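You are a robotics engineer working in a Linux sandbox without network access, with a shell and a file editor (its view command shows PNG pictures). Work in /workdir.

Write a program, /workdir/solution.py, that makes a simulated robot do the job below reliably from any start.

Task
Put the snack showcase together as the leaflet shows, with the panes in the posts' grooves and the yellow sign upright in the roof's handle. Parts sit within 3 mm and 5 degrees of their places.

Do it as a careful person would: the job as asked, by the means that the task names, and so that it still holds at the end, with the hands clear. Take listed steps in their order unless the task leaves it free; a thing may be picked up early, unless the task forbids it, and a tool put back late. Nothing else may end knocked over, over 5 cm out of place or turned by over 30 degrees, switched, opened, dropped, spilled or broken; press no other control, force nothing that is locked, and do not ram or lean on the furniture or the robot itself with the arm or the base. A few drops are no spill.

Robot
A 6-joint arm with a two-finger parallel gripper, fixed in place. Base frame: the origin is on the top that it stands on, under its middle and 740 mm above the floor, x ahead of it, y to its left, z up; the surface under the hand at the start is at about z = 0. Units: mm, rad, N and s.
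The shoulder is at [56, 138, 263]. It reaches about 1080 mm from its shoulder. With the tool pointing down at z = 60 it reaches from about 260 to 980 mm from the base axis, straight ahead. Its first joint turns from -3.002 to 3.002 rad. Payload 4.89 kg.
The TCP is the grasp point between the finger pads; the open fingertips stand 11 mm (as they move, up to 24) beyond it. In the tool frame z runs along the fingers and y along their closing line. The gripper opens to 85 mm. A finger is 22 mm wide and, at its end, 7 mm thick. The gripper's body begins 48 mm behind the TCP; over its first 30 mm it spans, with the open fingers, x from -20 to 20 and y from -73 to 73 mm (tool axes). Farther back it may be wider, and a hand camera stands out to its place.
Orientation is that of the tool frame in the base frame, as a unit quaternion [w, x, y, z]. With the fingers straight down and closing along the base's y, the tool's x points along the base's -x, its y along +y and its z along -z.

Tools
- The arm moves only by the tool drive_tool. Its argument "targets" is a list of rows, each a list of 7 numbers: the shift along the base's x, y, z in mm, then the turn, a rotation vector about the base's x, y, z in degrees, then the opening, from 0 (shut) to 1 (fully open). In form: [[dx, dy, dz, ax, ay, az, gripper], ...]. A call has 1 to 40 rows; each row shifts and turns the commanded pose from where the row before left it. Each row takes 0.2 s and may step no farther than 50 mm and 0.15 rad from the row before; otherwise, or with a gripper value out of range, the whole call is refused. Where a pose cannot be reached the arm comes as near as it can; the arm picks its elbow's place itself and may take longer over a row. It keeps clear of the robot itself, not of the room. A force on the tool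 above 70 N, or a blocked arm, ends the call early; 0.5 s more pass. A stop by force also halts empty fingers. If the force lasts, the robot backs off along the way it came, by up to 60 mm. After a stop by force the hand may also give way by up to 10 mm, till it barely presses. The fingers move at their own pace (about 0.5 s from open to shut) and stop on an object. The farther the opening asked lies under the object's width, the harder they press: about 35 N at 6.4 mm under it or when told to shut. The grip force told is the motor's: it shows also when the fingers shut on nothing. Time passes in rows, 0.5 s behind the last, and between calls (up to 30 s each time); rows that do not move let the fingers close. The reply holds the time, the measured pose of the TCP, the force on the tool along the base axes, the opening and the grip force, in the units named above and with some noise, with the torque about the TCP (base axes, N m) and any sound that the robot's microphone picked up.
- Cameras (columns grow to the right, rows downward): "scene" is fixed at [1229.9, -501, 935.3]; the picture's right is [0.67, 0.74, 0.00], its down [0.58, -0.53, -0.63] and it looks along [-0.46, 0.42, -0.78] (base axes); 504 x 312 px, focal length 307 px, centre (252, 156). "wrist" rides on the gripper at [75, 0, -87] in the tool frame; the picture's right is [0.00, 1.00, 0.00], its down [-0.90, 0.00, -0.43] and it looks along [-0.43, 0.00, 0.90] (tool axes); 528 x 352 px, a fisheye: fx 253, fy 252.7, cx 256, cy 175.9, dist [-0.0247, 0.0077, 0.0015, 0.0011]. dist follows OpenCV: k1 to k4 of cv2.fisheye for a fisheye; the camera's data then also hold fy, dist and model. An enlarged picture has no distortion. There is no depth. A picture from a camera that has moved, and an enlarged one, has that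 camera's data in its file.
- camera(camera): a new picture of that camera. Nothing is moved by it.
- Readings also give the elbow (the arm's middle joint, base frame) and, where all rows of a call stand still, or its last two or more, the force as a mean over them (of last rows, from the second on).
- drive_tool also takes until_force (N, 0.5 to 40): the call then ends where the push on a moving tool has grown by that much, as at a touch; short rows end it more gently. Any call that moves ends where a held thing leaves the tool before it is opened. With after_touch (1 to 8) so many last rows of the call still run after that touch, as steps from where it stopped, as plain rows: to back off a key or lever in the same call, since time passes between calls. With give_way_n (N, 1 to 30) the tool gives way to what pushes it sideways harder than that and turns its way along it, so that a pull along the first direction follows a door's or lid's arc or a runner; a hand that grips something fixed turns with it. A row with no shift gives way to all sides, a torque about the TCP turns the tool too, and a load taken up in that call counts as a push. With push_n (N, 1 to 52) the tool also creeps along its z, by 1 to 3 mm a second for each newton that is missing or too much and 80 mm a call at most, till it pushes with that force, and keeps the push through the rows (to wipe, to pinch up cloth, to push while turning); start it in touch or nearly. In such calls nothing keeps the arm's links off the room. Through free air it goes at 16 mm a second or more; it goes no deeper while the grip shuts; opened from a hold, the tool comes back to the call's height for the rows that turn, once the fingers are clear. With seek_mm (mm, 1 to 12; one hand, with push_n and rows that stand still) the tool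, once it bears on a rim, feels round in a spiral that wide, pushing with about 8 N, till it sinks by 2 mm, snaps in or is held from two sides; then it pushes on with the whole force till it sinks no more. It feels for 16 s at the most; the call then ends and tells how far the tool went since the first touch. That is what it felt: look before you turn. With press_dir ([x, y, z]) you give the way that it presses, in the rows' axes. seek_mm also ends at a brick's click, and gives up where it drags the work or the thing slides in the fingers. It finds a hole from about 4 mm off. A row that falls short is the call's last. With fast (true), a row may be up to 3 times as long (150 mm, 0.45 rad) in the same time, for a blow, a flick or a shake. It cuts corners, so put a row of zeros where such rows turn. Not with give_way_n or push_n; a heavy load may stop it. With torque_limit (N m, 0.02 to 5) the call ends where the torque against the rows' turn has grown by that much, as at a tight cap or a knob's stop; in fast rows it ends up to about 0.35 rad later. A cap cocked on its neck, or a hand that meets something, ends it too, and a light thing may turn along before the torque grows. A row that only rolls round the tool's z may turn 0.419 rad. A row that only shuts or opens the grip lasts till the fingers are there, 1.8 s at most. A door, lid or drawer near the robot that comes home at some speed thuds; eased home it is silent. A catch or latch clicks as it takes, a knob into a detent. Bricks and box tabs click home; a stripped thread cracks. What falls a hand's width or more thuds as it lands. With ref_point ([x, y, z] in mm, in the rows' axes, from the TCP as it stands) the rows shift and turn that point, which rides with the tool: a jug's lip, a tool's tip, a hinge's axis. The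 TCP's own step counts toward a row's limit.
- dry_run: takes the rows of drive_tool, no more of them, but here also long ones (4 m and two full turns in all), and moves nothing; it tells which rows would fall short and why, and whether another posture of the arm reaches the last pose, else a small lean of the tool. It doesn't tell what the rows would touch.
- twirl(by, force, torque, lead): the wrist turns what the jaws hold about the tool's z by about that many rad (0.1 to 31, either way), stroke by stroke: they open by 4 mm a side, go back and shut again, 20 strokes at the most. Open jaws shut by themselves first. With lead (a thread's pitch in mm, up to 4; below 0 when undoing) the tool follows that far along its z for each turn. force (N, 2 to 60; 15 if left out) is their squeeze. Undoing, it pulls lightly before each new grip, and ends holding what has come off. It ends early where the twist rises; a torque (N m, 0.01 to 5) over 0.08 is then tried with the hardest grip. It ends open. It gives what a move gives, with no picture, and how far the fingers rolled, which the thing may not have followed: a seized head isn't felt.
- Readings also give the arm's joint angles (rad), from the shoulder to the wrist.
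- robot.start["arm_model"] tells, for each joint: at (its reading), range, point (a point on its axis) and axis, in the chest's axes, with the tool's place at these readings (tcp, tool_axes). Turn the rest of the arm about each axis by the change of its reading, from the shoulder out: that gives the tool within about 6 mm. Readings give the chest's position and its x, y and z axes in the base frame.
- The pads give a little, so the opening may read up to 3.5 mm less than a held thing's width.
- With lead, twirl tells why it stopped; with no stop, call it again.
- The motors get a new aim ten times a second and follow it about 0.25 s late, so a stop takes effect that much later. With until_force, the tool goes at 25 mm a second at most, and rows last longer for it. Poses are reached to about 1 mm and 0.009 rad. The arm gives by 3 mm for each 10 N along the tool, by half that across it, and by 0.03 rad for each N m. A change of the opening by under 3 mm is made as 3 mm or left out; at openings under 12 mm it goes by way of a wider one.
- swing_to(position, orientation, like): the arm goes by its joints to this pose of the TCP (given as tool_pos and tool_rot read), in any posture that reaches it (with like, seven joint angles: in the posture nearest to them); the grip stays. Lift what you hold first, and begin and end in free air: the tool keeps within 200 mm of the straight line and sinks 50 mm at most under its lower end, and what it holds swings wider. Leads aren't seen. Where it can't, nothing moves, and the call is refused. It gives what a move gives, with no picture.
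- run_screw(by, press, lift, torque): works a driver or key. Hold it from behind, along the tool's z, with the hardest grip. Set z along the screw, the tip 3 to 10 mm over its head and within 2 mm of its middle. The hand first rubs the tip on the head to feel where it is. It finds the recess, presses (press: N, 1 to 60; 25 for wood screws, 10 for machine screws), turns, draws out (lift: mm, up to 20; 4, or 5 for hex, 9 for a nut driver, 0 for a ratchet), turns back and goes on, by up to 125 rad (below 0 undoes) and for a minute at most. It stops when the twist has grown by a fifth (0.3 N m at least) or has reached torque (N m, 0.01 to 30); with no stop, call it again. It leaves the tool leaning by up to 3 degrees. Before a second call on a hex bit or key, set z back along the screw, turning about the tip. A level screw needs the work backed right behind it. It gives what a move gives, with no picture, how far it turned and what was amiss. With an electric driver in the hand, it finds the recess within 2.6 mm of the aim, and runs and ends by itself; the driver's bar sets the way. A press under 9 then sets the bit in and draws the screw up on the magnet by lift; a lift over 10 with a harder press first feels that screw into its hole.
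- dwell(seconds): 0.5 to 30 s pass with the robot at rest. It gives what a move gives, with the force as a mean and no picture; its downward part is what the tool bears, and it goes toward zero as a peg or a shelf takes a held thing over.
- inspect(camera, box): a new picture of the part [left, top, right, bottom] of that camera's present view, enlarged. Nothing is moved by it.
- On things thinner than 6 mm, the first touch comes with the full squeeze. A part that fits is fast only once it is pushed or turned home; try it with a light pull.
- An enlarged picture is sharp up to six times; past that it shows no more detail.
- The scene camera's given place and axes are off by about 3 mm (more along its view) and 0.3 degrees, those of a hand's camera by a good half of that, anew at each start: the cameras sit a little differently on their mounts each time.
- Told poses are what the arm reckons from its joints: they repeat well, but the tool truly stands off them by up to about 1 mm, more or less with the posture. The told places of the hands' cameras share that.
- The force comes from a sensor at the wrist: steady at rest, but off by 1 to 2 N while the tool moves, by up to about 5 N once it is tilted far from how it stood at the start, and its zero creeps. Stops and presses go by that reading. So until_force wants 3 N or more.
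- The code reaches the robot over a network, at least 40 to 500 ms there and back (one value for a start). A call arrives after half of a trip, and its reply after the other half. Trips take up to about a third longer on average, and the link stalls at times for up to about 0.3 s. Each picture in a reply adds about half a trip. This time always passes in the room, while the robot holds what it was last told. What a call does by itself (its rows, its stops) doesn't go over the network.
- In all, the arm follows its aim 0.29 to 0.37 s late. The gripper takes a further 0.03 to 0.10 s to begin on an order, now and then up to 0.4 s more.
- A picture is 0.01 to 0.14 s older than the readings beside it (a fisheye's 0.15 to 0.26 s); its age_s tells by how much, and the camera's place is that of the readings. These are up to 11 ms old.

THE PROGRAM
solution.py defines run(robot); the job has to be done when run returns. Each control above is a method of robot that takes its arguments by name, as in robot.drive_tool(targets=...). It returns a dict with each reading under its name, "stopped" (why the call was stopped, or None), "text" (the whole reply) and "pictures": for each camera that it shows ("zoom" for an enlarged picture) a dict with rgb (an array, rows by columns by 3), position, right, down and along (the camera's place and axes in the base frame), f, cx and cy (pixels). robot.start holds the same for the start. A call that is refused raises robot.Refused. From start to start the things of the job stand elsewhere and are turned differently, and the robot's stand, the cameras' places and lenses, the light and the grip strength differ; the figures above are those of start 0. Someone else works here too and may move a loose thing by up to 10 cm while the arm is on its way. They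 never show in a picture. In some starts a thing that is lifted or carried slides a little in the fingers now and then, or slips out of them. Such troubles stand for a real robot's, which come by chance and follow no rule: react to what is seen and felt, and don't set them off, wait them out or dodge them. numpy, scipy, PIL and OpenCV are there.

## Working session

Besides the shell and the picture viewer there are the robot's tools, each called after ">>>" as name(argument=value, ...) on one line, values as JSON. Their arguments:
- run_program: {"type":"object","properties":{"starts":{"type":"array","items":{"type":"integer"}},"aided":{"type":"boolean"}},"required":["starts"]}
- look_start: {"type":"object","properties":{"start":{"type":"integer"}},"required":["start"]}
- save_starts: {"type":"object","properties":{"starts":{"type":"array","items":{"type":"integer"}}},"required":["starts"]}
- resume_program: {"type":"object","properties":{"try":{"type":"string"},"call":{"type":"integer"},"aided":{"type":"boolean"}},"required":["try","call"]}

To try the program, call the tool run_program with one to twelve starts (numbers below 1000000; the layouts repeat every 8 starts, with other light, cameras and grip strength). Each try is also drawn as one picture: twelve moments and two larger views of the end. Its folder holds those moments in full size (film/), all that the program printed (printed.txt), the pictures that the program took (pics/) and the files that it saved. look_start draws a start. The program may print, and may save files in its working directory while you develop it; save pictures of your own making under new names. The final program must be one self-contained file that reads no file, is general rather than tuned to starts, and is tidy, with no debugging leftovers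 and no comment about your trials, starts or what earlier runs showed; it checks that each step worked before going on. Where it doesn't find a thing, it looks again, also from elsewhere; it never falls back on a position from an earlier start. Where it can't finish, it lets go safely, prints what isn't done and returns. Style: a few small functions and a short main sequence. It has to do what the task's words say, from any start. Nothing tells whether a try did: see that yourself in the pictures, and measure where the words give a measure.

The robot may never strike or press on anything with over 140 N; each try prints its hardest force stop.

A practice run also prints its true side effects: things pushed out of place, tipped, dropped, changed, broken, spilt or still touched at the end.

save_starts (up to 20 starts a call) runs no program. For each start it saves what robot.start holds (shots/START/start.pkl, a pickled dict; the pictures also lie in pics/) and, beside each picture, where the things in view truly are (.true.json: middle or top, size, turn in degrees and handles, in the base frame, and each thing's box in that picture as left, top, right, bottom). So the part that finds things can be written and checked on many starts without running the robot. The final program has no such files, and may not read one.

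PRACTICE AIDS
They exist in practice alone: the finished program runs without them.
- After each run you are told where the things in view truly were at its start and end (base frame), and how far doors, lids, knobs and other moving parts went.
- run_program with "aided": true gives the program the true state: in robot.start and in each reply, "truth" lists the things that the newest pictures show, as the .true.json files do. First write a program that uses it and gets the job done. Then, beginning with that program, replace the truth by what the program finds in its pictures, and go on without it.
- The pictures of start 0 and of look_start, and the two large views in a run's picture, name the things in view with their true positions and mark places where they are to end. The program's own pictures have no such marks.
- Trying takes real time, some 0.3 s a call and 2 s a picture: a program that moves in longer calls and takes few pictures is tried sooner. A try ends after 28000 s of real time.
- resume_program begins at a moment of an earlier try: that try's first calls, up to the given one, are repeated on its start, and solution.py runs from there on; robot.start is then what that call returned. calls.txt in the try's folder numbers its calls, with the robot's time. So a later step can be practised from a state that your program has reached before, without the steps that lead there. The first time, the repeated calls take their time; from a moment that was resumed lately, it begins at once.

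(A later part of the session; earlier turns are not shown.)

```bash
cd /workdir && cat src/c_arm.py src/e_hunt.py src/z_debug.py
```

```text
# ---------------------------------------------------------------- the arm

def posture(tool):
    """The arm's swivel, its elbow's y and its stretch from shoulder to wrist for a pose of the tool."""
    wrist = moved(tool, (0, 0, -242)) - (60, 0, 263)
    swivel = np.degrees(np.arctan2(wrist[1], wrist[0]) - np.arcsin(min(134 / np.hypot(*wrist[:2]), 1)))
    link = np.cross(tool[:3, 2], frame(rz=swivel)[:3, 1])
    x, _, z = moved(frame(rz=-swivel), wrist - 100 * link / np.linalg.norm(link))
    stretch = np.hypot(x, z)
    pitch = np.arctan2(x, z) - np.arccos(min((425 ** 2 + stretch ** 2 - 392 ** 2) / (850 * stretch), 1))
    return swivel, moved(frame(rz=swivel), (425 * min(np.sin(pitch), 0), 138, 0))[1], stretch


def reachable(tool):
    swivel, elbow, stretch = posture(tool)
    return FOLDED < stretch < STRETCHED and elbow < ELBOW_ROOM and abs(heading(tool) - swivel) < 172


def in_reach(tool):
    """The pose itself, or the nearest one that neither overstretches the arm nor swings its elbow to the wall."""
    outward = tool[:2, 3] / np.linalg.norm(tool[:2, 3])
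    while posture(tool)[2] > STRETCHED:
        tool = frame(*-outward) @ tool
    while posture(tool)[1] > ELBOW_ROOM:
        tool = frame(*outward) @ tool
    return tool


def heading(tool):
    """The tool's yaw, counted the way round that the wrist can turn."""
    swivel = posture(tool)[0]
    return swivel + (yaw_of(tool) - swivel + 180) % 360 - 180


def path(start, end, step):
    """Poses from start to end, about a step apart, gently begun and ended."""
    yaws = heading(start), heading(end)
    tilts = [turn_of(frame(rz=-yaw) @ pose @ inv(hand())) for yaw, pose in zip(yaws, (start, end))]
    angle = np.hypot(yaws[1] - yaws[0], np.linalg.norm(tilts[1] - tilts[0]))
    count = int(np.ceil(1.15 * max(apart(start, end) / step, angle / min(7.5, step / 4)) - 1e-3))
    for k in np.arange(1, count + 1) / count:
        share = 0.7 * k + 0.3 * k * k * (3 - 2 * k)
        place, yaw, tilt = (a + (b - a) * share for a, b in ((start[:3, 3], end[:3, 3]), yaws, tilts))
        yield in_reach(frame(*place, rz=yaw) @ frame(0, 0, 0, *tilt) @ hand())


class Arm:
    """Moves the tool to absolute poses and takes calibrated pictures."""

    def __init__(self, robot):
        self.robot, self.opening = robot, 1.0
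        self.held, self.hold = None, None    # the part in the fingers and its pose in the tool's frame
        self.loose = False                   # whether that pose is only rough
        self.left_at = None                  # where the tool was when a part last left it
        self.skyline = 182.0                 # the top of the tallest thing that the hand passes over
        self.leftmost = 110.0                # how near the leaflet and the wall the hand may go to look
        self.mount = np.eye(4)
        self.read(robot.start)

    def read(self, reply):
        w, x, y, z = reply["tool_rot"]
        self.tool = frame(*reply["tool_pos"], *Rotation.from_quat([x, y, z, w]).as_rotvec(degrees=True))
        self.force, self.moment = np.array(reply["ft_force"]), np.array(reply["moment"])
        self.gap, self.stopped = reply["finger_gap"], reply["stopped"]

    def drive(self, rows, **options):
        try:
            self.read(self.robot.drive_tool(targets=[[*map(float, row), self.opening] for row in rows], **options))
        except self.robot.Refused as refusal:
            raise Trouble(f"the move was refused ({refusal})")
        if self.held and self.gap < 1:
            self.held, self.left_at = None, self.tool
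            raise Trouble("it slipped out of the fingers")

    def follow(self, poses, step, rest=0, **options):
        """Moves by way of each pose; tells whether the tool got to the last."""
        way = [self.tool]
        for pose in poses:
            for stop in path(way[-1], pose, step):
                way += [stop] if apart(way[-1], stop) < 49 else path(way[-1], stop, 20)
        way += [way[-1]] * rest
        for first in range(0, len(way) - 1, 40):
            piece = way[first:first + 41]
            self.drive([[*(b[:3, 3] - a[:3, 3]), *turn_of(b @ inv(a))] for a, b in zip(piece, piece[1:])], **options)
            if self.stopped or apart(self.tool, piece[-1]) > 6:
                note("   short", numbers(self.tool)[:3], numbers(piece[-1])[:3]) if not self.stopped else 0
                return False
        return True

    def go(self, *poses, step=45.0, **options):
        """Through free air, by way of each pose."""
        goal = in_reach(poses[-1])
        if not self.follow(poses, step, **options) and not self.stopped and apart(self.tool, goal) < 40:
            self.follow([goal], step, **options)
        if self.stopped or apart(self.tool, goal) > 20:
            raise Trouble(f"the arm did not get there ({self.stopped or 'out of reach'})")

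    def feel(self, *poses, force=5.0, step=4.0):
        """Slowly by way of each pose; tells whether the tool touched something first."""
        return not self.follow(poses, step, until_force=force)

    def settle(self, pose, points=((0, 0, 0),)):
        """Brings these points of the tool exactly to their places; a short run-up frees sticking joints."""
        for within in np.linspace(0.35, 0.9, 8):
            errors = np.abs(moved(pose, points) - moved(self.tool, points)).max(0)
            if np.all(errors < (within, within, 1.5)):
                return
            self.follow([frame(z=6, rz=0.2) @ pose, pose], 16, rest=1, until_force=12)
            if self.stopped:
                raise Trouble("it met something on the way down")

    def grip(self, gap):
        self.opening = float(gap / FULL_GAP)
        self.drive([[0] * 6] * 2)

    def seek(self):
        """Feels round for the opening that the held part has missed."""
        self.drive([[0] * 6] * 2, push_n=9, seek_mm=4, press_dir=[0, 0, -1])

    def look(self, edges=None, margin=20):
        """A picture from the hand, enlarged round these edges if any are given."""
        if edges is None:
            picture = self.robot.camera(camera="wrist")["pictures"]["wrist"]
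        else:
            whole = View(self.robot.start["pictures"]["wrist"], self.mount, self.gap, self.tool)
            points = dots(edges, 5)[0]
            seen = whole.shows(points)
            if not seen.any():
                raise Trouble("it is out of view")
            pixels, limit = whole.project(points[seen]), np.array(whole.image.shape[1::-1]) - 1
            low = np.clip(pixels.min(0) - margin, 0, limit - 60)
            high = np.clip(pixels.max(0) + margin, low + 40, limit)
            picture = self.robot.inspect(camera="wrist", box=[int(value) for value in (*low, *high)])["pictures"]["zoom"]
        view = View(picture, self.mount, self.gap)
        self.tool = view.tool
        return view


def bulk(arm):
    """Points on the hand and its load, in the tool's frame."""
    load = [moved(arm.hold, outline(*arm.held.size[:2], z=-arm.held.size[2]))] if arm.held else []
    return dots(np.vstack([HAND, outline(22, 22, z=24), *load]), 15)[0]


def overhead(arm, tool, skyline):
    """The pose, raised if need be till the hand and its load are above the skyline."""
    return raised(tool, max(skyline + 15 - moved(tool, bulk(arm))[:, 2].min(), 0))


def travel(arm, tool, skyline=None):
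    """Up, across above the skyline, and gently down to the pose."""
    if np.linalg.norm(tool[:2, 3] - arm.tool[:2, 3]) > 25 or abs(heading(tool) - heading(arm.tool)) > 15:
        arm.go(*[overhead(arm, pose, skyline or arm.skyline) for pose in (arm.tool, tool)], step=35 if arm.held else 45)
    arm.go(tool, step=20, rest=2, until_force=15)


# ---------------------------------------------------------------- hunting for a part that has fallen

HUNTING_GROUNDS = [frame(x, y) for y in (-230, 20) for x in (340, 600, 860)]


def pixel_at(image, pixels, *layer):
    column, row = np.moveaxis((pixels + 0.5).clip(0, np.array(image.shape[:-3:-1]) - 1).astype(int), -1, 0)
    return image[(*layer, row, column)]


def edge_gauge(view):
    """A measure of how far the points of a rim lie from sharp edges that run its way."""
    (dx, dy), soft = ([cv2.Sobel(cv2.GaussianBlur(view.image, (0, 0), blur), cv2.CV_32F, *order)
                       for order in ((1, 0), (0, 1))] for blur in (0.6, 3.0))
    edges = cv2.Canny(dx.astype(np.int16), dy.astype(np.int16), 20, 45, L2gradient=True) > 0
    edges &= np.hypot(dx, dy).max(-1) > 1.7 * np.hypot(*soft).max(-1)
    slope = np.take_along_axis(np.arctan2(dy, dx), np.hypot(dx, dy).argmax(-1)[..., None], -1)[..., 0]
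    maps = [cv2.distanceTransform(np.uint8(~edges | (np.abs(np.cos(slope - k * np.pi / 8)) > 0.3)), cv2.DIST_L2, 3)
            for k in range(8)]
    maps = np.pad(maps, ((0, 0), (1, 1), (1, 1)), constant_values=5)

    def misfit(pixels, run, reach):
        direction = np.round(np.arctan2(run[..., 1], run[..., 0]) / (np.pi / 8)).astype(int) % 8
        return pixel_at(maps, pixels + 1, direction).clip(0, reach)

    return misfit


def tint_gauge(view):
    """A measure that is least where the inside of a rim is more like glass in colour than its outside."""
    r, g, b = np.moveaxis(2 * np.log(cv2.GaussianBlur(view.image, (0, 0), 0.8)), -1, 0)
    table = b - r > np.percentile(b - r, 60)
    red, blue = (colour - g - np.median((colour - g)[table]) for colour in (r, b))
    unlike = np.log(np.hypot(red - 0.06, blue + 0.34) + 0.08)

    def misfit(pixels, run, reach):
        inward = run[..., ::-1] * (1, -1) / (np.linalg.norm(run, axis=-1, keepdims=True) + 1e-9)
        inward *= reach * np.sign(np.sum(inward * (pixels.mean((1, 2), keepdims=True) - pixels), -1))[:, :, :1, None]
        return (pixel_at(unlike, pixels + inward) - pixel_at(unlike, pixels - inward)).clip(-0.2, 0.2) * 5

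    return misfit


def likely_poses(views, gauge, edges, guesses):
    """The guesses (place, yaw and two tilts) nudged to where a rim fits all views, with misfits; the best first."""
    dice, gauges = np.random.default_rng(0), [(view, gauge(view)) for view in views]
    rim = np.linspace(*edges.transpose(1, 0, 2), 11, axis=1)[:, 1::2]

    def misfits(tries, reach):
        turns = Rotation.from_euler("ZYX", tries[:, 3:], degrees=True).as_matrix()
        points = (rim.reshape(-1, 3) @ turns.transpose(0, 2, 1) + tries[:, None, :3]).reshape(-1, *rim.shape)
        sights = ((view.project(points), misfit) for view, misfit in gauges)
        return np.mean([misfit(at, at[:, :, -1:] - at[:, :, :1], reach).mean((1, 2)) for at, misfit in sights], 0)

    guesses = guesses[np.argsort(misfits(guesses, 14))[:400]]
    for spread in np.geomspace(8, 0.3, 14):
        nudges = dice.normal(0, spread, (30, *guesses.shape)) * (dice.random((30, *guesses.shape)) < 0.5)
        tries = np.vstack([guesses[None], guesses + nudges])
        costs = misfits(tries.reshape(-1, 6), 2 + spread).reshape(len(tries), -1)
        guesses, costs = tries[costs.argmin(0), np.arange(len(guesses))], costs.min(0)
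    for cost, (*place, yaw, pitch, roll) in zip(np.sort(costs), guesses[np.argsort(costs)]):
        yield frame(*place, rz=yaw) @ frame(ry=pitch) @ frame(rx=roll), cost


def scatter(centre, spans, count):
    return np.random.default_rng(0).uniform(-1, 1, (count, 6)) * spans + (*centre[:3, 3], yaw_of(centre), 0, 0)


def matches(views, part, centre, spans, parted):
    """Up to six fitted poses of the part that lie `parted` (x, y, z) from each other, each with its support."""
    found, guesses = [], scatter(centre, (*spans, 35, 35), 120000)
    guesses[::2, 4:] = 0
    guesses[:, 2] = guesses[:, 2].clip(part.rests)
    for guess, _ in likely_poses(views, edge_gauge, part.edges[:4], guesses):
        new = all(np.any(np.abs(guess - other)[:3, 3] > parted) for other in found)
        if new and len(found) < 6 and guess[2, 3] > part.rests - 5:
            found.append(guess)
            with suppress(Trouble):
                yield fit(views, part.edges, guess, (1, 1, 1, 1, 1, 1), 2.0)


def crispness(views, part, pose):
    """The share of the edges that stand out sharply, as a rim does and the sheen inside it does not."""
    profiles = np.vstack([Probe(view, part.edges, pose, np.zeros(6)).contrast for view in views])
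    return np.mean(profiles[:, 14:-14].max(1) > 3 * np.median(profiles, 1))


def strays(site, part, centre):
    """Measured poses of the parts of this kind that lie round the centre."""
    centre, (length, width) = frame(*centre[:2, 3], part.rests + 35), part.size[:2]
    far = views_of(site.arm, centre, 400, outline(420, 380))
    for rough, support in matches(far, part, centre, (180, 160, 55, 90), (25, 25, 200)):
        note("rough", numbers(rough), support)
        if support > 0.65:
            rough = levelled(rough, rough[2, 3] + 15)
            near = views_of(site.arm, rough, 140 + 0.65 * max(length, width), outline(length + 40, width + 40))
            for pose, support in matches(near, part, rough, (20, 20, 35, 10), (10, 10, 10)):
                note("hunt", part.name, numbers(pose), support, crispness(near, part, pose))
                if support > 0.65 and crispness(near, part, pose) > 0.68:
                    yield levelled(pose, part.rests) if pose[2, 3] < part.rests + 4.5 else pose


def post_from(arm, lying):
    """A lying post's own frame; its foot is the darker end."""
    view = arm.look(moved(lying, LYING_POST.edges))

    def brightness(pose):
        return view.sample(view.project(moved(pose, [(x, y, 0) for x in range(55, 76, 4) for y in (-7, 7)]))).mean()

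    return max(lying, lying @ frame(rz=180), key=brightness) @ POST_IN_LYING


def fallen_pane(site, part):
    """The pose of a pane that stands, leans or lies about the place that it was taken from; or None."""
    centre, views = levelled(site.origin, 55), []
    face_rim = outline(*part.size[::2])[..., [0, 2, 1]]
    for aside in (-260, -110, 110):
        face(site.arm, frame(*centre[:3, 3], rz=yaw_of(centre)) @ frame(y=aside), 380, yaw_of(centre), 15, 10)
        views.append(site.arm.look(moved(centre, outline(440, 380))))
    guesses = np.vstack([scatter(centre, (150, 150, 50, 25, 20, 90), 70000),
                         scatter(raised(centre, 22), (70, 60, 10, 3, 6, 20), 50000)])
    others = [site.seen[RACK] @ spot for kind in PANES for spot in site.stock[kind]]
    others += [site.base @ place for kind, place in site.built if kind in PANES]
    note("views", _dump(site, part, views, f"fallen{_t[1]}.pkl"))
    for pose, misfit in likely_poses(views, tint_gauge, face_rim, guesses):
        rim = moved(pose, face_rim)
        if misfit < -0.45 and rim[..., 2].min() > -8 and all(np.abs(moved(inv(other), rim)[..., 1]).max() > 17 for other in others):
            note("fallen", numbers(pose), misfit)
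            return pose @ frame(rx=180 * (pose[2, 2] < 0)) @ frame(z=part.size[2] / 2)
    return None


def hunt(site, part, *centres):
    """The pose of a part that lies astray, sought round these centres and then all over the table; or None."""
    if part in SHEETS:
        return fallen_pane(site, part) if part in PANES and site.origin is not None else None
    known = [site.base @ place for built, place in site.built if built is part]
    for centre in [*centres, *HUNTING_GROUNDS]:
        for pose in strays(site, LYING_POST if part is POST else part, centre):
            if all(apart(pose, other) > 12 for other in known):
                return post_from(site.arm, pose) if part is POST else pose
    return None




# ---- development only
import builtins as _b, pickle as _pickle
np.set_printoptions(precision=2, suppress=True, linewidth=200)
_n = [0]; _t = [0, 0]
def note(*a):
    with open("log.txt", "a") as f: _b.print(f"[{_t[1]}:{_t[0]:.0f}]", *[round(float(x), 2) if isinstance(x, (float, np.floating)) else x for x in a], file=f)
def print(*a):
    note("!!", *a); _b.print(*a)
def debug_plan(site): return PLAN[len(site.built):]
def debug_trouble(site, part, trouble):
    arm = site.arm
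    note("   at", numbers(arm.tool)[:3], "gap", arm.gap, "F", arm.force, str(arm.stopped)[:90])
    arm.look(); arm.robot.camera(camera="scene")
_read = Arm.read
def _logged(self, reply):
    _read(self, reply); _t[0] = reply["t"]
    if self.stopped and "changed by as much" not in self.stopped or "thud" in reply.get("text", "") or (self.held and self.gap < 1): note("   reply:", reply["text"][:600].replace("\n", " | "))
Arm.read = _logged
_Arm_init = Arm.__init__
class _Count:
    def __init__(self, robot): self._r = robot; self.start = robot.start; self.Refused = robot.Refused
    def __getattr__(self, name):
        def call(**k):
            _t[1] += 1
            return getattr(self._r, name)(**k)
        return call
Arm.__init__ = lambda self, robot: _Arm_init(self, _Count(robot))
_fit = fit
def fit(views, edges, pose, spans, *a, **k):
    out = _fit(views, edges, pose, spans, *a, **k)
    if "dist" not in views[0].lens:
        _n[0] += 1
        note(f"  fit{_n[0]} n={len(edges)}", out[0][:3, 3], round(yaw_of(out[0]), 2), "d", numbers(inv(pose) @ out[0]), f"sup {out[1]:.2f}")
        v = views[0]
        im = cv2.resize(np.ascontiguousarray(v.lens["rgb"][:, :, ::-1]), None, fx=1.5, fy=1.5, interpolation=cv2.INTER_CUBIC)
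        P = moved(out[0], dots(edges, k.get("spacing", 5.0))[0]); P = P[v.shows(P, k.get("boxes", ()))]
        for u in v.project(P):
            cv2.circle(im, tuple(int(round(c * 16)) for c in ((u + .5) * 1.5 - .5)), 16, (255, 0, 255), -1, cv2.LINE_AA, 4)
        cv2.imwrite(f"fit{_n[0]:03d}.jpg", im, [cv2.IMWRITE_JPEG_QUALITY, 80])
    return out
def _dump(site, part, views, name):
    r = site.arm.robot.camera(camera="wrist")
    T = r.get("truth") or []
    T = T["things"] if isinstance(T, dict) else T
    T = [t for t in T if "pane" in t["name"] or "sign" in t["name"]]
    _pickle.dump(dict(views=[(v.lens, site.arm.gap) for v in views], mount=site.arm.mount, rack=site.seen[RACK], block=site.seen[BLOCK], base=site.base,
                      part=part.name, built=len(site.built), origin=site.origin, truth=T, leftmost=site.arm.leftmost, leaflet=site.leaflet, bare=site.bare,
                      stock={p.name: s for p, s in site.stock.items()}, wide=r["pictures"]["wrist"], call=_t[1]), open(name, "wb"))
```

```bash
cd /workdir && cat src/d_find.py
```

```text
# ---------------------------------------------------------------- finding things

LOOKOUTS = [in_reach(hand(x, y, z, lean=lean)) for y in (-100, -260, 40)
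            for x, z, lean in ((400, 430, -15), (640, 430, 0), (860, 400, 10))]


@dataclass
class Site:
    """What is known of the work place."""
    arm: Arm
    base: np.ndarray = None
    leaflet: float = 130.0                       # the y up to which the hand has room in front of the leaflet
    origin: np.ndarray = None                    # where the latest part was taken from
    bare: np.ndarray = None                      # a spot on the table that has been cleared
    blocked: list = field(default_factory=list)  # poses of the tool in which the fingers met something
    seen: dict = field(default_factory=dict)     # where things were last measured
    built: list = field(default_factory=list)    # the parts that are in, with their places
    stock: dict = field(default_factory=lambda: {part: list(spots) for part, spots in SPOTS.items()})


def box_of(part, pose, margin=1):
    return pose, part.corners.min(0) - margin, part.corners.max(0) + margin


def covers(site):
    """Boxes round the parts that can hide the base."""
    arm = site.arm
    boxes = [box_of(part, site.base @ place) for part, place in site.built if part in (TRAY, POST)]
    return boxes + ([box_of(arm.held, arm.tool @ arm.hold)] if arm.held else [])


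def face(arm, pose, distance, yaw, lean=0.0, slant=14.0):
    """Brings the camera to where it sees the pose's origin clear of the fingers."""
    tool = hand(yaw=yaw, lean=lean)
    ray = (tool @ frame(ry=-slant))[:3, 2]
    tool = frame(*(pose[:3, 3] - distance * ray - moved(tool, CAMERA[:3, 3]))) @ tool
    tool[1, 3] = min(tool[1, 3], arm.leftmost)
    travel(arm, overhead(arm, tool, arm.skyline))


def levelled(pose, height):
    return frame(*pose[:2, 3], height, rz=yaw_of(pose))


def measure(arm, edges, pose, spans, slack=(0, 0, 1.5, 0.3, 0.3, 0), **options):
    view = arm.look(moved(pose, edges), margin=12 + spans[0])
    return fit([view], edges, pose, spans, np.array(slack), **options)


def look_over(site, part, pose):
    """Measures a thing from above, leaning out from the robot's foot where it lies close to that."""
    lean, slant = (-20, 22) if pose[0, 3] < 430 else (0, 14)
    aside = 110 if part is BLOCK else 240 if site.arm.held is ROOF else 0    # to see past the posts or the roof
    face(site.arm, pose @ frame(y=-aside), 150 + 0.65 * max(part.size[:2]), yaw_of(pose), lean, slant)
    if part is not BASE:
        return measure(site.arm, part.edges, pose, (20, 20, 0, 0, 0, 7))
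    # A wide search can take a pane's top for the base's edge, so a narrow one is made too.
    return max((measure(site.arm, part.edges, pose, spans, boxes=covers(site))
                for spans in ((6, 6, 0, 0, 0, 2), (20, 20, 0, 0, 0, 7))), key=lambda result: result[1])


def candidates(view, part):
    """Rough poses of the part in a view: the clear ones from near to far, then the doubtful ones."""
    found = []
    for score, pose in spot(view, part):
        if part is RACK:
            pose = max((pose @ frame(rz=turn) for turn in (0, 90, -90, 180)), key=lambda p: sign_colour(view, p))
        try:
            score += fit([view], part.edges[:4], pose, (16, 16, 0, 0, 0, 6))[1]
        except Trouble:
            continue
        if score > 1.2:
            found.append((np.hypot(*pose[:2, 3]) if score > 1.45 else 1e4 / score, pose))
    return [pose for _, pose in sorted(found, key=lambda pair: pair[0])]


def sign_colour(view, rack):
    """How yellow it is where the sign would stand in this rack."""
    points = moved(rack, [(x, y, 30) for x in range(-50, 51, 10) for y in range(-90, -40, 2)])
    red, green, blue = np.log(view.sample(view.project(points))).T
    return np.percentile(green - blue, 90)


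def sightings(site, part):
    """Rough poses of a thing: where it was last seen, then from one lookout after another."""
    if part in site.seen:
        yield site.seen[part]
    for tool in [LOOKOUTS[part.lookout]] + LOOKOUTS:
        travel(site.arm, tool)
        yield from candidates(site.arm.look(), part)[:3]


def find(site, part):
    """The measured pose of a thing that stands on the table."""
    for rough in sightings(site, part):
        try:
            pose, support = look_over(site, part, rough)
        except Trouble:
            continue
        if support > (0.55 if part is RACK else 0.7):
            site.seen[part] = levelled(pose, part.rests)
            return site.seen[part]
    raise Trouble(f"no {part.name} is to be seen")


def see_post(site, guess):
    travel(site.arm, frame(*guess[:3, 3], rz=(yaw_of(guess) + 45) % 90 - 45) @ hand(z=45))
    guess = frame(*guess[:3, 3], rz=yaw_of(site.arm.tool))
    pose, support = measure(site.arm, POST.close_edges, guess, (14, 10, 0, 0, 0, 3), (0, 0, 1, 1, 1, 0),
                            spacing=POST.spacing, boxes=[box_of(BASE, site.base)])
    return levelled(pose, guess[2, 3]), support


def see_sheet(site, part, guess):
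    """A pane or the sign may lean a little in its slot. A pane's ends are too faint to be measured."""
    height = part.size[2]
    for aside in (-70, -35, 60):
        face(site.arm, guess @ frame(y=aside), 180, yaw_of(guess), 10)
        pose, support = measure(site.arm, part.edges, guess, (45 * (part is SIGN), 11, 0, 0, 0, 0), (0, 0, 1, 2, 0.3, 0.3))
        if support > 0.75:
            break
    along, across, _ = (inv(guess) @ pose)[:3, 3]
    return guess @ frame(along, 0, -height, rx=-np.degrees(across / height)) @ frame(z=height), support


def views_of(arm, pose, distance, edges):
    """Pictures of the edges from three sides."""
    views, yaw = [], (yaw_of(pose) + 90) % 180 - 90
    for x, y in ((0.1, -0.35), (-0.3, 0), (0.1, 0.35)):
        aim = frame(*pose[:3, 3], rz=yaw) @ frame(x * distance, y * distance)
        face(arm, aim, distance, yaw, -20 * (aim[0, 3] < 430), 8)
        views.append(arm.look(moved(pose, edges)))
    return views


def survey(site, part, guess):
    """Measures a part's whole pose."""
    views = views_of(site.arm, guess, 140 + 0.65 * max(part.size[:2]), part.edges)
    return fit(views, part.edges, guess, (5, 5, 4, 2, 3, 2), 1.0)


def see(site, part, guess):
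    """The measured pose of a part that stands about as guessed, or None if it is not there."""
    if part is POST:
        pose, support = see_post(site, guess)
    else:
        pose, support = (see_sheet if part in SHEETS else survey)(site, part, guess)
    note("see", part.name, numbers(inv(guess) @ pose), support)
    return pose if support > 0.68 else None


def locate(site, part):
    """The pose of the next part of this kind, on the table or in its holder."""
    if part not in HOLDERS:
        return find(site, part)
    holder, spots = find(site, HOLDERS[part]), site.stock[part]
    for _ in range(len(spots)):
        pose = see(site, part, holder @ spots[0])
        if pose is not None:
            return pose
        spots.append(spots.pop(0))
    raise Trouble(f"no {part.name} is to be seen")


def base_stayed(site):
    """Tells from above the next place whether the base is still where it was."""
    pose, support = fit([site.arm.look()], BASE.edges, site.base, (5, 5, 0, 0, 0, 2), np.array((0, 0, 1, 0, 0, 0)),
                        boxes=covers(site))
    note("base", numbers(inv(site.base) @ pose), support)
    return support > 0.55 and apart(levelled(pose, BASE.rests), site.base) < 2.2


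def follow_base(site):
    """Measures the base anew; the earlier, finer measurement stays unless the base has been pushed."""
    pose, support = look_over(site, BASE, site.base)
    pose = levelled(pose, BASE.rests)
    note("follow", numbers(inv(site.base) @ pose), support)
    if support > 0.88 and np.abs(moved(pose, BASE.corners) - moved(site.base, BASE.corners)).max() > 1.3:
        site.base = site.seen[BASE] = pose


def calibrate_wrist(arm, base):
    """Finds how the camera sits on its mount, from the fingers and from the base seen from three sides."""
    sights = []
    for yaw in (90, 0, -90):
        face(arm, base, 360 if yaw == 0 else 300, yaw_of(base) + yaw)
        view = arm.look(moved(base, BASE.edges))
        pose, support = fit([view], BASE.edges, base, (9, 9, 7, 0, 0, 2))
        if support < 0.7:
            raise Trouble("the base is no longer where it was")
        sights.append((view, BASE.edges, pose))
    face(arm, base, 290, yaw_of(base) - 90, slant=30)
    view = arm.look(moved(arm.tool, FINGERS * (1, 0.95, 1) + (12, 0, 0)))
    view.hidden = []
    sights.append((view, FINGERS, fit([view], FINGERS, view.tool, (4, 4, 7, 0, 0, 0), 0.5, spacing=1.5)[0]))
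    probes = [Probe(view, edges, pose, np.zeros(6), spacing=5 if edges is BASE.edges else 0.8)
              for view, edges, pose in sights]
    peaks = [probe.peaks(1.5) for probe in probes]

    def misfit(x):
        parts = [x[:3] / 4, x[3:6] / 0.4, x[9:11] / 0.1, [x[8] / 0.2]]
        for probe, (offsets, found) in zip(probes, peaks):
            probe.view.camera = probe.view.tool @ CAMERA @ frame(*x[:6])
            pose = probe.view.tool if probe is probes[-1] else base @ frame(*x[6:])
            parts.append((probe.offsets(pose) - offsets)[found] * (0.5 if probe is probes[-1] else 1))
        return np.concatenate(parts)

    best = least_squares(misfit, np.zeros(12), loss="soft_l1", f_scale=0.3).x
    arm.mount = frame(*best[:6])
    return levelled(base @ frame(*best[6:]), BASE.rests)
```

```bash
cd /workdir && cat src/f_job.py
```

```text
# ---------------------------------------------------------------- picking up

def obstacles(site):
    """Boxes round the leaflet, the wall and the tall things on the table."""
    boxes = [(frame(y=site.leaflet), (0, 0, 0), (LEAFLET_END, 300, 270)),
             (frame(y=site.arm.leftmost), (0, 160, 0), (1500, 300, 2000))]
    boxes += [box_of(part, site.base @ place) for part, place in [(BASE, frame()), *site.built]]
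    boxes += [box_of(holder, site.seen[holder], 4) for holder in (BLOCK, RACK)]
    return boxes + [box_of(part, site.seen[HOLDERS[part]] @ spot, np.array((8, 6, 1)))
                    for part, spots in site.stock.items() for spot in spots]


def clearance(site, points):
    """The least distance of the points from the table and the things on it."""
    gaps = [points[:, 2].min()]
    for pose, low, high in obstacles(site):
        local = moved(inv(pose), points)
        gaps.append(np.linalg.norm(local - local.clip(low, high), axis=1).min())
    return min(gaps)


def merit(site, tool):
    """How good a pose is for the hand: within reach, clear of things, upright and facing ahead."""
    room = clearance(site, moved(tool, dots(HAND, 15)[0]))
    if room < 12 or not (reachable(tool) and reachable(tool @ frame(z=-32))):
        return -np.inf
    return min(room, 40) - 0.4 * (180 - tilt_of(tool)) - 0.2 * abs(yaw_of(tool) - 15)


def grasps(part, pose):
    """The usual ways to take a part: a preference, the part's pose as counted for it, the grasp and the opening."""
    for same, (rank, grasp) in product(part.same_poses(pose), enumerate(part.grasps)):
        yield -9 * rank, same, grasp, part.gap


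def pinches(site, part, pose):
    """More ways for a pane that has fallen: off its middle, and at a slant that it follows as it is lifted."""
    end = part.size[0] / 2 - 10
    holds = [(0, 0), (0, 15), (0, 40), (0, -20), (end / 2, 0), (-end / 2, 0), (-end / 2, 40), (end, 0), (end, 40)]
    holds += [(-end, lean) for lean in (0, 30, 60, 80)]
    for flip, same, (x, lean), (slant, aside) in product(
            (0, 180), part.same_poses(pose), holds, ((0, 0), (0, -4), (0, 4), (-22, 0), (22, 0), (-45, 0), (45, 0))):
        grasp, gap = hand(x, z=-5 - 0.07 * abs(lean), lean=lean), part.gap + 0.36 * abs(slant)
        tool = same @ frame(z=-part.size[2] * (flip > 0), rx=flip) @ grasp @ frame(0, aside, 13, rx=slant) @ frame(z=-13)
        tips = moved(tool, outline(22, gap + 14, z=9)).reshape(-1, 3)
        room = clearance(site, tips)
        if room > 0 or tips[:, 2].min() > SIGN.rests:
            yield 4 * min(room, 8) - abs(slant) - abs(aside) - 0.1 * abs(x), tool @ inv(grasp), grasp, gap


def best_way(site, ways):
    """The best of these ways to take a part; None if the hand has room for none."""
    def worth(way):
        tool = way[1] @ way[2]
        return way[0] + merit(site, tool) - 15 * sum(apart(tool, other) < 10 for other in site.blocked)

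    best = max(ways, key=worth, default=None)
    return best[1:] if best and np.isfinite(worth(best)) else None


def clear_way(site, tray):
    """The shift over bare table that brings a tray within reach."""
    travel(site.arm, LOOKOUTS[2])
    clutter = colour_maps(site.arm.look(), 10)["thing"]
    cells = moved(inv(tray), np.stack([MAP_X, MAP_Y, 0 * MAP_X], -1))
    clutter[np.all(np.abs(cells[..., :2]) < (50, 80), -1)] = 0
    rim = moved(tray, dots(outline(90, 160), 10)[0]) - (MAP_X[0, 0], MAP_Y[0, 0], 0)

    def cost(shift):
        columns, rows, _ = ((rim + np.linspace(0, 1, 8)[:, None, None] * shift) / CELL).T
        return map_coordinates(clutter, [rows, columns], order=0, cval=1).sum() + 0.05 * np.linalg.norm(shift)

    shifts = [np.array((x, y, 0)) for x in range(-240, -30, 15) for y in range(-90, 91, 15)]
    for shift in sorted(shifts, key=cost):
        if merit(site, frame(*(shift + (40, 0, 0))) @ tray @ TRAY.grasps[1]) > 0:
            return shift
    raise Trouble("a tray is out of reach")


def pull_nearer(site, tray):
    """Hooks the shut fingers into a far tray and slides it over the table."""
    arm, shift = site.arm, clear_way(site, tray)
    outward = np.degrees(np.arctan2(tray[1, 3], tray[0, 3]))
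    facing = np.clip(np.degrees(np.arctan2(-shift[1], -shift[0])), outward + 12, outward + 30)
    pull = shift / np.linalg.norm(shift)
    hooks = [(inset, frame(*(tray[:3, 3] + inset * pull - (0, 0, 13))) @ hand(yaw=facing - 180, lean=lean)
              @ frame(11, 0, -24)) for lean, inset in ((-40, 10), (-40, 18), (-46, 18))]
    inset, hook = min(hooks, key=lambda pair: max(posture(raised(pair[1], 25))[2], STRETCHED))
    arm.grip(0)
    travel(arm, raised(hook, 30))
    if not arm.feel(hook):
        arm.feel(frame(*(shift + (24 - inset) * pull)) @ hook, force=8, step=5)
    arm.go(frame(*(-8 * pull)) @ arm.tool, frame(*(-8 * pull + (0, 0, 50))) @ arm.tool, step=15)
    arm.grip(FULL_GAP)
    site.seen.pop(TRAY, None)


def draw_over_rack(site, part, pose):
    """Presses on a pane that lies flat on the rack and slides it till its near end stands out."""
    arm, rack = site.arm, site.seen[RACK]
    x, y, z = moved(inv(rack) @ pose, (0, 0, -part.size[2] / 2))
    tools = [rack @ frame(50, np.clip(y, -40, 40), 4, ry=-lean) @ hand(z=24, yaw=yaw)
             for lean in (0, 15, 30) for yaw in (0, 90, -90)]
    tool = max(tools, key=lambda tool: merit(site, tool))
    if abs(pose[2, 1]) < 0.9 or abs(z) > 12 or x < -35 or merit(site, tool) == -np.inf:
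        raise Trouble("the hand cannot get at it")
    arm.grip(0)
    travel(arm, raised(tool, 30))
    arm.feel(raised(tool, -3))
    note("press", numbers(inv(rack) @ arm.tool), arm.force)
    arm.follow([frame(*-min(x + 45, 110) * rack[:3, 0]) @ arm.tool], 5, push_n=5, press_dir=[0, 0, -1])
    note("drawn", numbers(inv(rack) @ arm.tool), arm.force)
    arm.go(raised(arm.tool, 40), step=15)
    arm.grip(FULL_GAP)


def take(site, part, pose):
    """Grips the part or, where the hand cannot get at it, brings it nearer first."""
    arm = site.arm
    if pose[0, 3] < LEAFLET_END:    # the leaflet stands behind whatever lies there, and leans away from it
        site.leaflet = max(site.leaflet, moved(pose, part.corners)[:, 1].max() + 45)
    arm.loose = part in PANES and (site.origin is not None or len(site.blocked) > 0)
    way = best_way(site, pinches(site, part, pose) if arm.loose else grasps(part, pose))
    if way is not None:
        grab(site, part, *way)
        lift(site)
    elif part is TRAY and pose[2, 3] == TRAY.rests:
        pull_nearer(site, pose)
    elif part is POST and tilt_of(pose) > 45:
        take(site, LYING_POST, pose @ inv(POST_IN_LYING))
    elif arm.loose:
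        draw_over_rack(site, part, pose)
    else:
        raise Trouble("the hand cannot get at it")


def grab(site, part, pose, grasp, gap):
    """Shuts the fingers on the part, after a last look at it."""
    arm, tool = site.arm, pose @ grasp
    note("grasp", part.name, numbers(pose), numbers(grasp), gap)
    above = tool @ frame(z=min(grasp[2, 3], 0) - 30)
    arm.grip(gap)
    travel(arm, raised(above, 4))
    if part not in SHEETS and tilt_of(pose) < 45:
        if measure(arm, part.close_edges, pose, (2, 2, 0, 0, 0, 1), spacing=part.spacing)[1] < 0.5:
            raise Trouble("it is no longer where it was")
    arm.settle(above)
    if arm.feel(tool, force=8, step=5) and not (arm.loose and apart(arm.tool, tool) < 22):
        site.blocked.append(tool)
        raise Trouble("the fingers met something")
    arm.grip(0)
    note("grab", part.name, arm.gap, arm.force, numbers(inv(tool) @ arm.tool))
    if arm.gap < 1:
        raise Trouble("the fingers shut on nothing")
    miss = inv(arm.tool) @ tool
    arm.held, arm.hold = part, frame(miss[0, 3], 0, miss[2, 3], ry=turn_of(miss)[1]) @ inv(grasp)
    if site.origin is None and part in HOLDERS:
        del site.stock[part][0]
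    site.origin, arm.left_at = pose, None
    site.seen.pop(part, None)
    if part is TRAY and site.bare is None:
        site.bare = pose


def way_out(site):
    """Poses on the table that lead the held part out from under the robot's foot plate, if it is there."""
    part, pose = site.arm.held, site.arm.tool @ site.arm.hold
    x, y, z = moved(pose, part.corners).T
    if x.min() > PLATE_FRONT + 15 or y.max() < PLATE_SIDE - 15 or z.min() > PLATE_TOP:
        return []
    pose = raised(pose, -z.min())
    if part is not ROOF:
        return [pose, frame(PLATE_FRONT + 20 - x.min()) @ pose]
    # The roof is too long to rise between the plate and the posts, so it is turned across.
    radius = np.hypot(*ROOF.size[:2]) / 2
    x = moved(site.base, BASE.corners)[:, 0].min() - radius - 12
    y = -np.sqrt(max((PLATE_FRONT + radius) ** 2 - x ** 2, 0))
    return [pose, frame(x, y, ROOF.rests, rz=yaw_of(pose)), frame(x, y, ROOF.rests, rz=-90),
            frame(PLATE_FRONT + 40 + ROOF.size[1] / 2, y, ROOF.rests, rz=-90)]


def lift(site, height=30):
    """Lifts the held part, first bringing it out to where it can rise."""
    arm, way = site.arm, way_out(site)
    if way:
        site.origin, height = way[-1], 90
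        arm.go(*[raised(pose, 20) @ inv(arm.hold) for pose in way], step=16)
    arm.go(raised(arm.tool, height), step=16)


# ---------------------------------------------------------------- putting in

def carry(site, tool):
    """Carries the load to the pose; a dish goes low if nothing tall stands by the way."""
    arm = site.arm
    start, end = (overhead(arm, pose, TRAY_TOPS) for pose in (arm.tool, tool))
    swept = np.vstack([moved(pose, bulk(arm)) for pose in (start, *path(start, end, 30))])
    note("carry", clearance(site, swept))
    travel(arm, tool, TRAY_TOPS if arm.held in (PAN, TRAY) and clearance(site, swept) > 12 else None)


def check_hold(arm):
    """Measures anew how the part sits in the fingers, in case it has slid."""
    part = arm.held
    edges = moved(arm.hold, part.close_edges)
    view, best, shift = arm.look(moved(arm.tool, edges), 30), 0.64, np.eye(4)
    for slide, spans in ((0, (2, 0, 0, 0, 1, 0)), (9, (6, 0, 12, 0, 2, 0)), (16, (12, 0, 22, 0, 10, 0))):
        pose, support = fit([view], edges, arm.tool @ frame(z=slide), spans, np.array((0, 0.3, 0.3, 0.7, 0, 0.5)),
                            spacing=part.spacing)
        note("hold", part.name, numbers(inv(arm.tool) @ pose), support)
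        if support - 0.008 * slide > best:    # a long slide needs better backing
            best, shift = support - 0.008 * slide, inv(arm.tool) @ pose
        if best > 0.8:
            break
    arm.hold = shift @ arm.hold


def height_over(arm, target):
    return (arm.tool @ arm.hold)[2, 3] - target[2, 3]


def grip_anew(site):
    """Stands the held pane on bare table, which squares it in the fingers, and takes it again by its middle."""
    arm, part = site.arm, site.arm.held
    foot = dots(outline(part.size[0] + 20, 20, z=-100), 15)[0]

    def worth(spot):
        hands = min(merit(site, spot @ inv(arm.hold)), merit(site, spot @ part.grasps[0]))
        return hands + 5 * clearance(site, moved(spot, foot))

    spot = max((frame(site.bare[0, 3] + ahead, site.bare[1, 3], part.size[2], rz=yaw)
                for ahead in (0, 50, 100) for yaw in (0, 45, -45, 90)), key=worth)
    tool = spot @ inv(arm.hold)
    travel(arm, raised(tool, 75), arm.skyline + 50)    # a pane that has turned in the fingers hangs low
    arm.feel(raised(tool, -6), force=12)
    note("square", numbers(inv(tool) @ arm.tool), arm.force, arm.moment, numbers(spot))
    arm.grip(14)
    arm.feel(tool, spot @ part.grasps[0], force=8)
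    arm.grip(0)
    arm.hold = inv(part.grasps[0])
    note("regrip", numbers(inv(spot) @ arm.tool @ arm.hold), arm.force, arm.gap)


def thread_pane(arm, target, doubt):
    """Leads the pane's far corner sideways into its groove, then rocks the near corner down into the other."""
    half = arm.held.size[0] / 2
    corner = frame(half, 0, -127)

    def tool(out, depth, rock):
        return target @ frame(half + out, 0, 3 - depth, ry=np.degrees(rock / half / 2)) @ inv(arm.hold @ corner)

    inside, out = -12 - doubt, 2.5 + doubt
    arm.settle(tool(inside, -12, 38), moved(arm.hold, arm.held.corners[4:]))
    if arm.feel(tool(inside, 8, 38), tool(inside + 4, 8, 34)) or arm.feel(tool(out - 2.5, 8, 34), force=4, step=1):
        out = (inv(target) @ arm.tool @ arm.hold @ corner)[0, 3] - half - 1
        note("side touch", out, arm.force)
    if arm.feel(tool(out, 8, 14), tool(out, 12, 0), tool(out - 2.5, 35, 0)):
        note("rock touch", numbers(inv(target) @ arm.tool @ arm.hold))
        raise Trouble("it has missed a groove")


def lower(site, place, misses):
    """Brings the held part down into its place, and makes sure that it stands on the seat."""
    arm, part = site.arm, site.arm.held
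    doubtful = part in PANES and (misses or arm.loose)
    if doubtful:
        grip_anew(site)
    place = max(part.same_poses(place), key=lambda same: merit(site, site.base @ same @ inv(arm.hold)))
    carry(site, raised(site.base @ place @ inv(arm.hold), part.sinks + 32))
    if part is not SIGN and (misses % 3 == 2 if part is ROOF else not base_stayed(site)):
        site.base = find(site, BASE)
        note("rebase", numbers(site.base))
        carry(site, raised(site.base @ place @ inv(arm.hold), part.sinks + 32))
    target = site.base @ place
    if part in PANES:
        thread_pane(arm, target, 18 if doubtful else 0)
    else:
        check_hold(arm)
        arm.settle(raised(target @ inv(arm.hold), part.sinks + 8), moved(arm.hold, part.corners[4:]))
    allowed = part.play + 9 * (misses > 1 and part in (TRAY, ROOF))    # these lie safely even when set down too high
    touched = arm.feel(raised(arm.tool, -7 - height_over(arm, target)))
    note("lower", part.name, touched, numbers(inv(target) @ arm.tool @ arm.hold), arm.force, arm.moment)
    if misses and height_over(arm, target) > allowed and part not in (TRAY, *PANES):
        arm.seek()
        touched = arm.feel(raised(arm.tool, -7 - height_over(arm, target)))
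        note("seek", part.name, touched, numbers(inv(target) @ arm.tool @ arm.hold), arm.force, arm.moment)
    if not touched or height_over(arm, target) > allowed:
        raise Trouble("it does not go home")


def let_go(arm, part):
    """Opens the fingers just enough, and draws them off."""
    arm.held = None
    arm.grip(part.gap)
    arm.go(arm.tool @ frame(z=-55), step=15)
    arm.grip(FULL_GAP if part is not POST else part.gap)


def set_down(site, pose):
    """Sets the held part down at this pose."""
    arm = site.arm
    tool = pose @ inv(arm.hold)
    travel(arm, raised(tool, 50))
    arm.feel(raised(tool, -7))
    arm.left_at = arm.tool
    let_go(arm, arm.held)


def lay_out(site):
    """Lays the held post on bare table, turned so that the hand can stand it up."""
    def worth(lying):
        return max(merit(site, same @ POST.grasps[1]) for same in POST.same_poses(lying @ POST_IN_LYING))

    set_down(site, max((frame(*site.bare[:2, 3], LYING_POST.rests, rz=yaw) for yaw in range(0, 360, 30)), key=worth))


def is_home(part, pose, target):
    middle = frame(z=-part.size[2] / 2)
    errors = [np.abs(numbers(inv(same @ middle) @ pose @ middle)) for same in part.same_poses(target)]
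    return any(np.all(error < (2.5, 2.8, min(part.play, 3.6), 5, 5, 4)) for error in errors)


def whereabouts(site, part, target):
    """Where a part is: still waiting, at its place, back in its holder or astray. None if it is not to be found."""
    if site.origin is None:
        try:
            return locate(site, part)
        except Trouble:
            return hunt(site, part)
    in_holder = part in HOLDERS and abs(site.origin[2, 3] - part.rests) < 3
    for guess in [target, levelled(site.origin @ frame(z=-part.size[2]), part.rests)][:1 + in_holder]:
        pose = see(site, part, guess)
        if pose is not None:
            return pose
    centres = [target, site.arm.left_at] if part is TRAY else [site.arm.left_at, target]
    return hunt(site, part, *[centre for centre in centres if centre is not None], site.origin)


def advance(site, part, place, misses):
    """Does the next stage of one part's way to its place; tells whether it is seen there."""
    arm = site.arm
    if arm.held is LYING_POST:
        lay_out(site)
    elif arm.held:
        lower(site, place, misses)
        let_go(arm, part)
        arm.skyline = max(arm.skyline, (site.base @ place)[2, 3] + 27 * (part is ROOF))
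    else:
        # A falling part can push the base, and the roof hides it once it is in the fingers.
        if arm.left_at is not None or part is ROOF and site.origin is None:
            follow_base(site)
        pose = whereabouts(site, part, site.base @ place)
        if pose is None:
            raise (Stuck if misses >= 2 else Trouble)(f"no {part.name} is to be seen")
        if is_home(part, pose, site.base @ place):
            return True
        take(site, part, pose)
    return False


def install(site, part, place):
    """Gets one part into its place, trying again after each mishap."""
    arm, misses = site.arm, 0
    site.origin, arm.left_at, site.blocked = None, None, []
    for _ in range(16):
        try:
            if advance(site, part, place, misses):
                return
            misses = 0
        except Trouble as trouble:
            print(f"{part.name}: {trouble}")
            debug_trouble(site, part, trouble)
            misses += 1
            back_off(site, part, place)
    raise Stuck(f"the {part.name} does not go in")


def back_off(site, part, place):
    arm = site.arm
    try:
        if arm.held:
            lift(site, max(part.sinks + 32 - height_over(arm, site.base @ place), 0))
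        else:
            let_go(arm, part)
    except Trouble as trouble:
        print(f"{part.name}: {trouble}")


def get_bearings(site):
    """Calibrates the camera and finds the base and the two holders."""
    arm = site.arm
    for _ in range(3):
        try:
            arm.go(raised(arm.tool, 60))
            site.base = site.seen[BASE] = calibrate_wrist(arm, find(site, BASE))
            arm.leftmost, site.leaflet = site.base[1, 3] + (280, 300)
            note("mount", numbers(site.arm.mount))
            note("base", numbers(site.base))
            find(site, BLOCK)
            find(site, RACK)
            return
        except Trouble as trouble:
            print(trouble)
    raise Stuck("the work place is not as expected")


def stand_clear(site):
    """Puts down what is still in the fingers and takes the hand away."""
    arm = site.arm
    try:
        if arm.held:
            set_down(site, site.origin)
        travel(arm, LOOKOUTS[1])
    except Trouble as trouble:
        print(trouble)


def run(robot):
    site = Site(Arm(robot))
    try:
        get_bearings(site)
        for part, place in debug_plan(site):
            install(site, part, place)
            site.built.append((part, place))
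        print("the showcase is together")
    except Stuck as reason:
        print(f"{reason}; not done:", ", ".join(part.name for part, _ in PLAN[len(site.built):]))
    stand_clear(site)
```

```bash
cd /workdir && cat tmp/g5.py tmp/pres.py tmp/pdrop.py sub.py ev.py res.py; sed -n 1,40p tmp/g3.py
```

```text
exec(open('tmp/g3.py').read().split("if __name__")[0])
from multiprocessing import Pool
_old=tint_gauge
def gauge_for(W,CAP,BL,MIX=0):
  def tint_gauge(view):
    old=_old(view)
    green = np.log(cv2.GaussianBlur(view.image, (0, 0), BL)) @ (-2*W, 2, -2*(1-W))
    def misfit(pixels, run, reach):
        inward = run[..., ::-1] * (1, -1) / (np.linalg.norm(run, axis=-1, keepdims=True) + 1e-9)
        inward *= reach * np.sign(np.sum(inward * (pixels.mean((1, 2), keepdims=True) - pixels), -1))[:, :, :1, None]
        return ((pixel_at(green, pixels - inward) - pixel_at(green, pixels + inward))/CAP).clip(-1,1)*(1-MIX)+(MIX*old(pixels,run,reach) if MIX else 0)
    return misfit
  return tint_gauge
def job(a):
    n,g=a
    d,site,part=load(f'tmp/fall/{n}.pkl')
    views=[View(l,d['mount'],gap) for l,gap in d['views']]
    centre=levelled(site.origin,55); face_rim = outline(*part.size[::2])[..., [0, 2, 1]]
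    guesses = np.vstack([scatter(centre, (150, 150, 50, 25, 20, 90), 70000), scatter(raised(centre, 22), (70, 60, 10, 3, 6, 20), 50000)])
    others = [site.seen[RACK] @ spot for kind in PANES for spot in site.stock[kind]]
    others += [site.base @ place for kind, place in site.built if kind in PANES]
    T=[t for t in d['truth'] if t['name']==d['part'] and t['centre'][0]>800 and all(abs(moved(inv(o),t['centre'])[1])>8 or t['tilt']>10 for o in others[:4])][0]
    out=[];kept=[]
    for pose, misfit in likely_poses(views, gauge_for(*g) if g else tint_gauge, face_rim, guesses):
        rim = moved(pose, face_rim)
        if rim[..., 2].min() > -8 and all(np.abs(moved(inv(other), rim)[..., 1]).max() > 17 for other in others):
            if len(kept)<2 and all(apart(pose,k)>25 for k in kept):
                kept.append(pose); e=-moved(inv(pose),T['centre'])
                out.append(f"{e.round(0)} t{np.degrees(np.arcsin(abs(pose[2,1]))):.0f}/{T['tilt']} {misfit:.2f}")
    return f"{n:5s}"+' | '.join(out)
if __name__=='__main__':
  for g in eval(sys.argv[1]):
    print('==',g)
    with Pool(2) as p: print('\n'.join(p.map(job,[(f[9:-4],g) for f in sorted(glob.glob('tmp/fall/*.pkl')) if len(sys.argv)<3 or re.match(sys.argv[2],f[9:])])))

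_gb = get_bearings
def get_bearings(site):
    _gb(site)
    part = PLAN[len(site.built)][0]
    _keep[:] = site.seen[RACK] @ site.stock[part].pop(0), site.arm.tool
    site.arm.grip(FULL_GAP)
_keep = []
_wh = whereabouts
def whereabouts(site, part, target):
    if _keep:
        site.origin, site.arm.left_at = _keep; _keep.clear()
        return hunt(site, part, site.origin)
    return _wh(site, part, target)
def debug_plan(site): return PLAN[len(site.built):]

# ---- practice only: let go of one pane on its way up
import os as _os
_rng = np.random.default_rng(int.from_bytes(_os.urandom(4), "little"))
_which = 8 + int(_rng.integers(4)); _drops = [0]; _done = [False]
_carry = carry
def carry(site, tool):
    arm = site.arm
    if len(site.built) == _which and not _done[0] and _drops[0] < 4:
        _drops[0] += 1
        k = int(_rng.integers(1, 4)); j = _rng.normal(0, 0.4, 2)
        rows = [[float(j[0]), float(j[1]), 30 if i < 5 else 0, 0, 0, 0, 0 if i < k else 0.15] for i in range(6)]
        arm.read(arm.robot.drive_tool(targets=rows))
        note("DROP", _which, arm.held.name, k)
        arm.grip(0)
    _carry(site, tool)
def sub(path, old, new):
    path='/workdir/src/'+path
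    s=open(path).read(); assert s.count(old)==1,(path,old,s.count(old)); open(path,'w').write(s.replace(old,new))
def between(path, a, b, new):
    path='/workdir/src/'+path
    s=open(path).read(); i=s.index(a); j=s.index(b,i) if b else len(s); open(path,'w').write(s[:i]+new+s[j:])
import sys,re
# ev.py RUN pattern [a b] : compact log lines
d=sys.argv[1]; a,b=(int(sys.argv[3]),int(sys.argv[4])) if len(sys.argv)>3 else (0,9999)
for l in open(f'/workdir/runs/{d}/log.txt'):
    m=re.match(r'\[(\d+):',l)
    if m and a<=int(m[1])<=b and re.search(sys.argv[2],l):
        l=re.sub(r' +',' ',l.strip()); l=re.sub(r'tool_rot.*?ft_force','F',l); l=re.sub(r'joint angles.*','',l); l=re.sub(r'(\d+\.\d)\d+',r'\1',l) if 'sup' not in l and len(sys.argv)>5 else l
        print(l[:170])
"""res.py RUN nbuilt [python lines] -> tmp/r.py : restores the site for resume_program"""
import sys,re
d='runs/'+sys.argv[1]; L=open(d+'/log.txt').read(); n=int(sys.argv[2])
g=lambda pat:','.join(re.search(pat,L)[1].split()[:6])
fits=lambda k:[m for m in re.findall(r'fit\d+ n=%d \[(.*?)\] (\S+) d.*sup (\S+)'%k,L) if float(m[2])>0.55]
def pose(k,z):
    m=[m for m in fits(k) if abs(float(m[0].split()[2])-z)<5][0]; x,y,_=m[0].split(); return f'frame({x},{y},{z},rz={m[1]})'
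bare=re.search(r'grasp tray \[(.*?)\]',L)
open('tmp/r.py','w').write(f'''
def get_bearings(site):
    site.arm.mount = frame({g(r'mount \[(.*?)\]')})
    site.base = site.seen[BASE] = frame({g(r'base \[(.*?)\]')})
    site.seen[BLOCK] = {pose(4,24)}; site.seen[RACK] = {pose(14,26)}
    site.built = list(PLAN[:{n}]); site.bare = {'frame('+','.join(bare[1].split())+')' if bare else None}
    for p, _ in site.built: site.stock.get(p, [0]).pop(0)
    site.arm.leftmost, site.leaflet = site.base[1, 3] + (280, 300)
    site.arm.opening = site.arm.gap / FULL_GAP if site.arm.gap > 1 else 0
    site.arm.skyline = max([182] + [q[2, 3] + 52 + 27 * (p is ROOF) for p, q in site.built])
    site.arm.robot.start = dict(site.arm.robot.start, pictures=site.arm.robot.camera(camera="wrist")["pictures"])
    site.arm.go(raised(site.arm.tool, 30))
''')
exec(open('dev.py').read())
import pickle
def load(n):
    d=pickle.load(open(n,'rb'))
    class A: pass
    arm=A(); arm.leftmost=d['leftmost']
    site=Site(arm,base=d['base'],leaflet=d['leaflet'],origin=d['origin'],bare=d['bare'])
    site.seen={RACK:d['rack'],BLOCK:d['block']}; site.built=PLAN[:d['built']]
    site.stock={p:d['stock'][p.name] for p in SPOTS}
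    return d,site,(LONG_PANE if 'long' in d['part'] else SHORT_PANE)
if __name__=='__main__':
  for n,g in (('r86',(862,-18.5,80.4,-24.3,1,-19.6)),('r69',(869,-87,48,0,-20,90)),('r77',(1033,35,22,13,9,90)),('i6',(933,-42,28,-26,0,90)),('i6',(832,7,28,-26,0,90)),('r77',(926,10,28,13,0,90)),('i10',(1019,-2,69,-9,0,4))):
    d,site,part=load(f'tmp/fall/{n}.pkl'); t0=time.time()
    pose=frame(*g[:3],rz=g[3])@frame(ry=g[4])@frame(rx=g[5])@frame(z=63.5)
    w=best_way(site,pinches(site,part,pose))
    print(n,f'{time.time()-t0:.1f}s',None if w is None else (numbers(w[1])[[0,2,4]],w[2],(w[0]@w[1])[:3,3],(w[0]@w[1])[:3,2],heading(w[0]@w[1]),merit(site,w[0]@w[1])))
```

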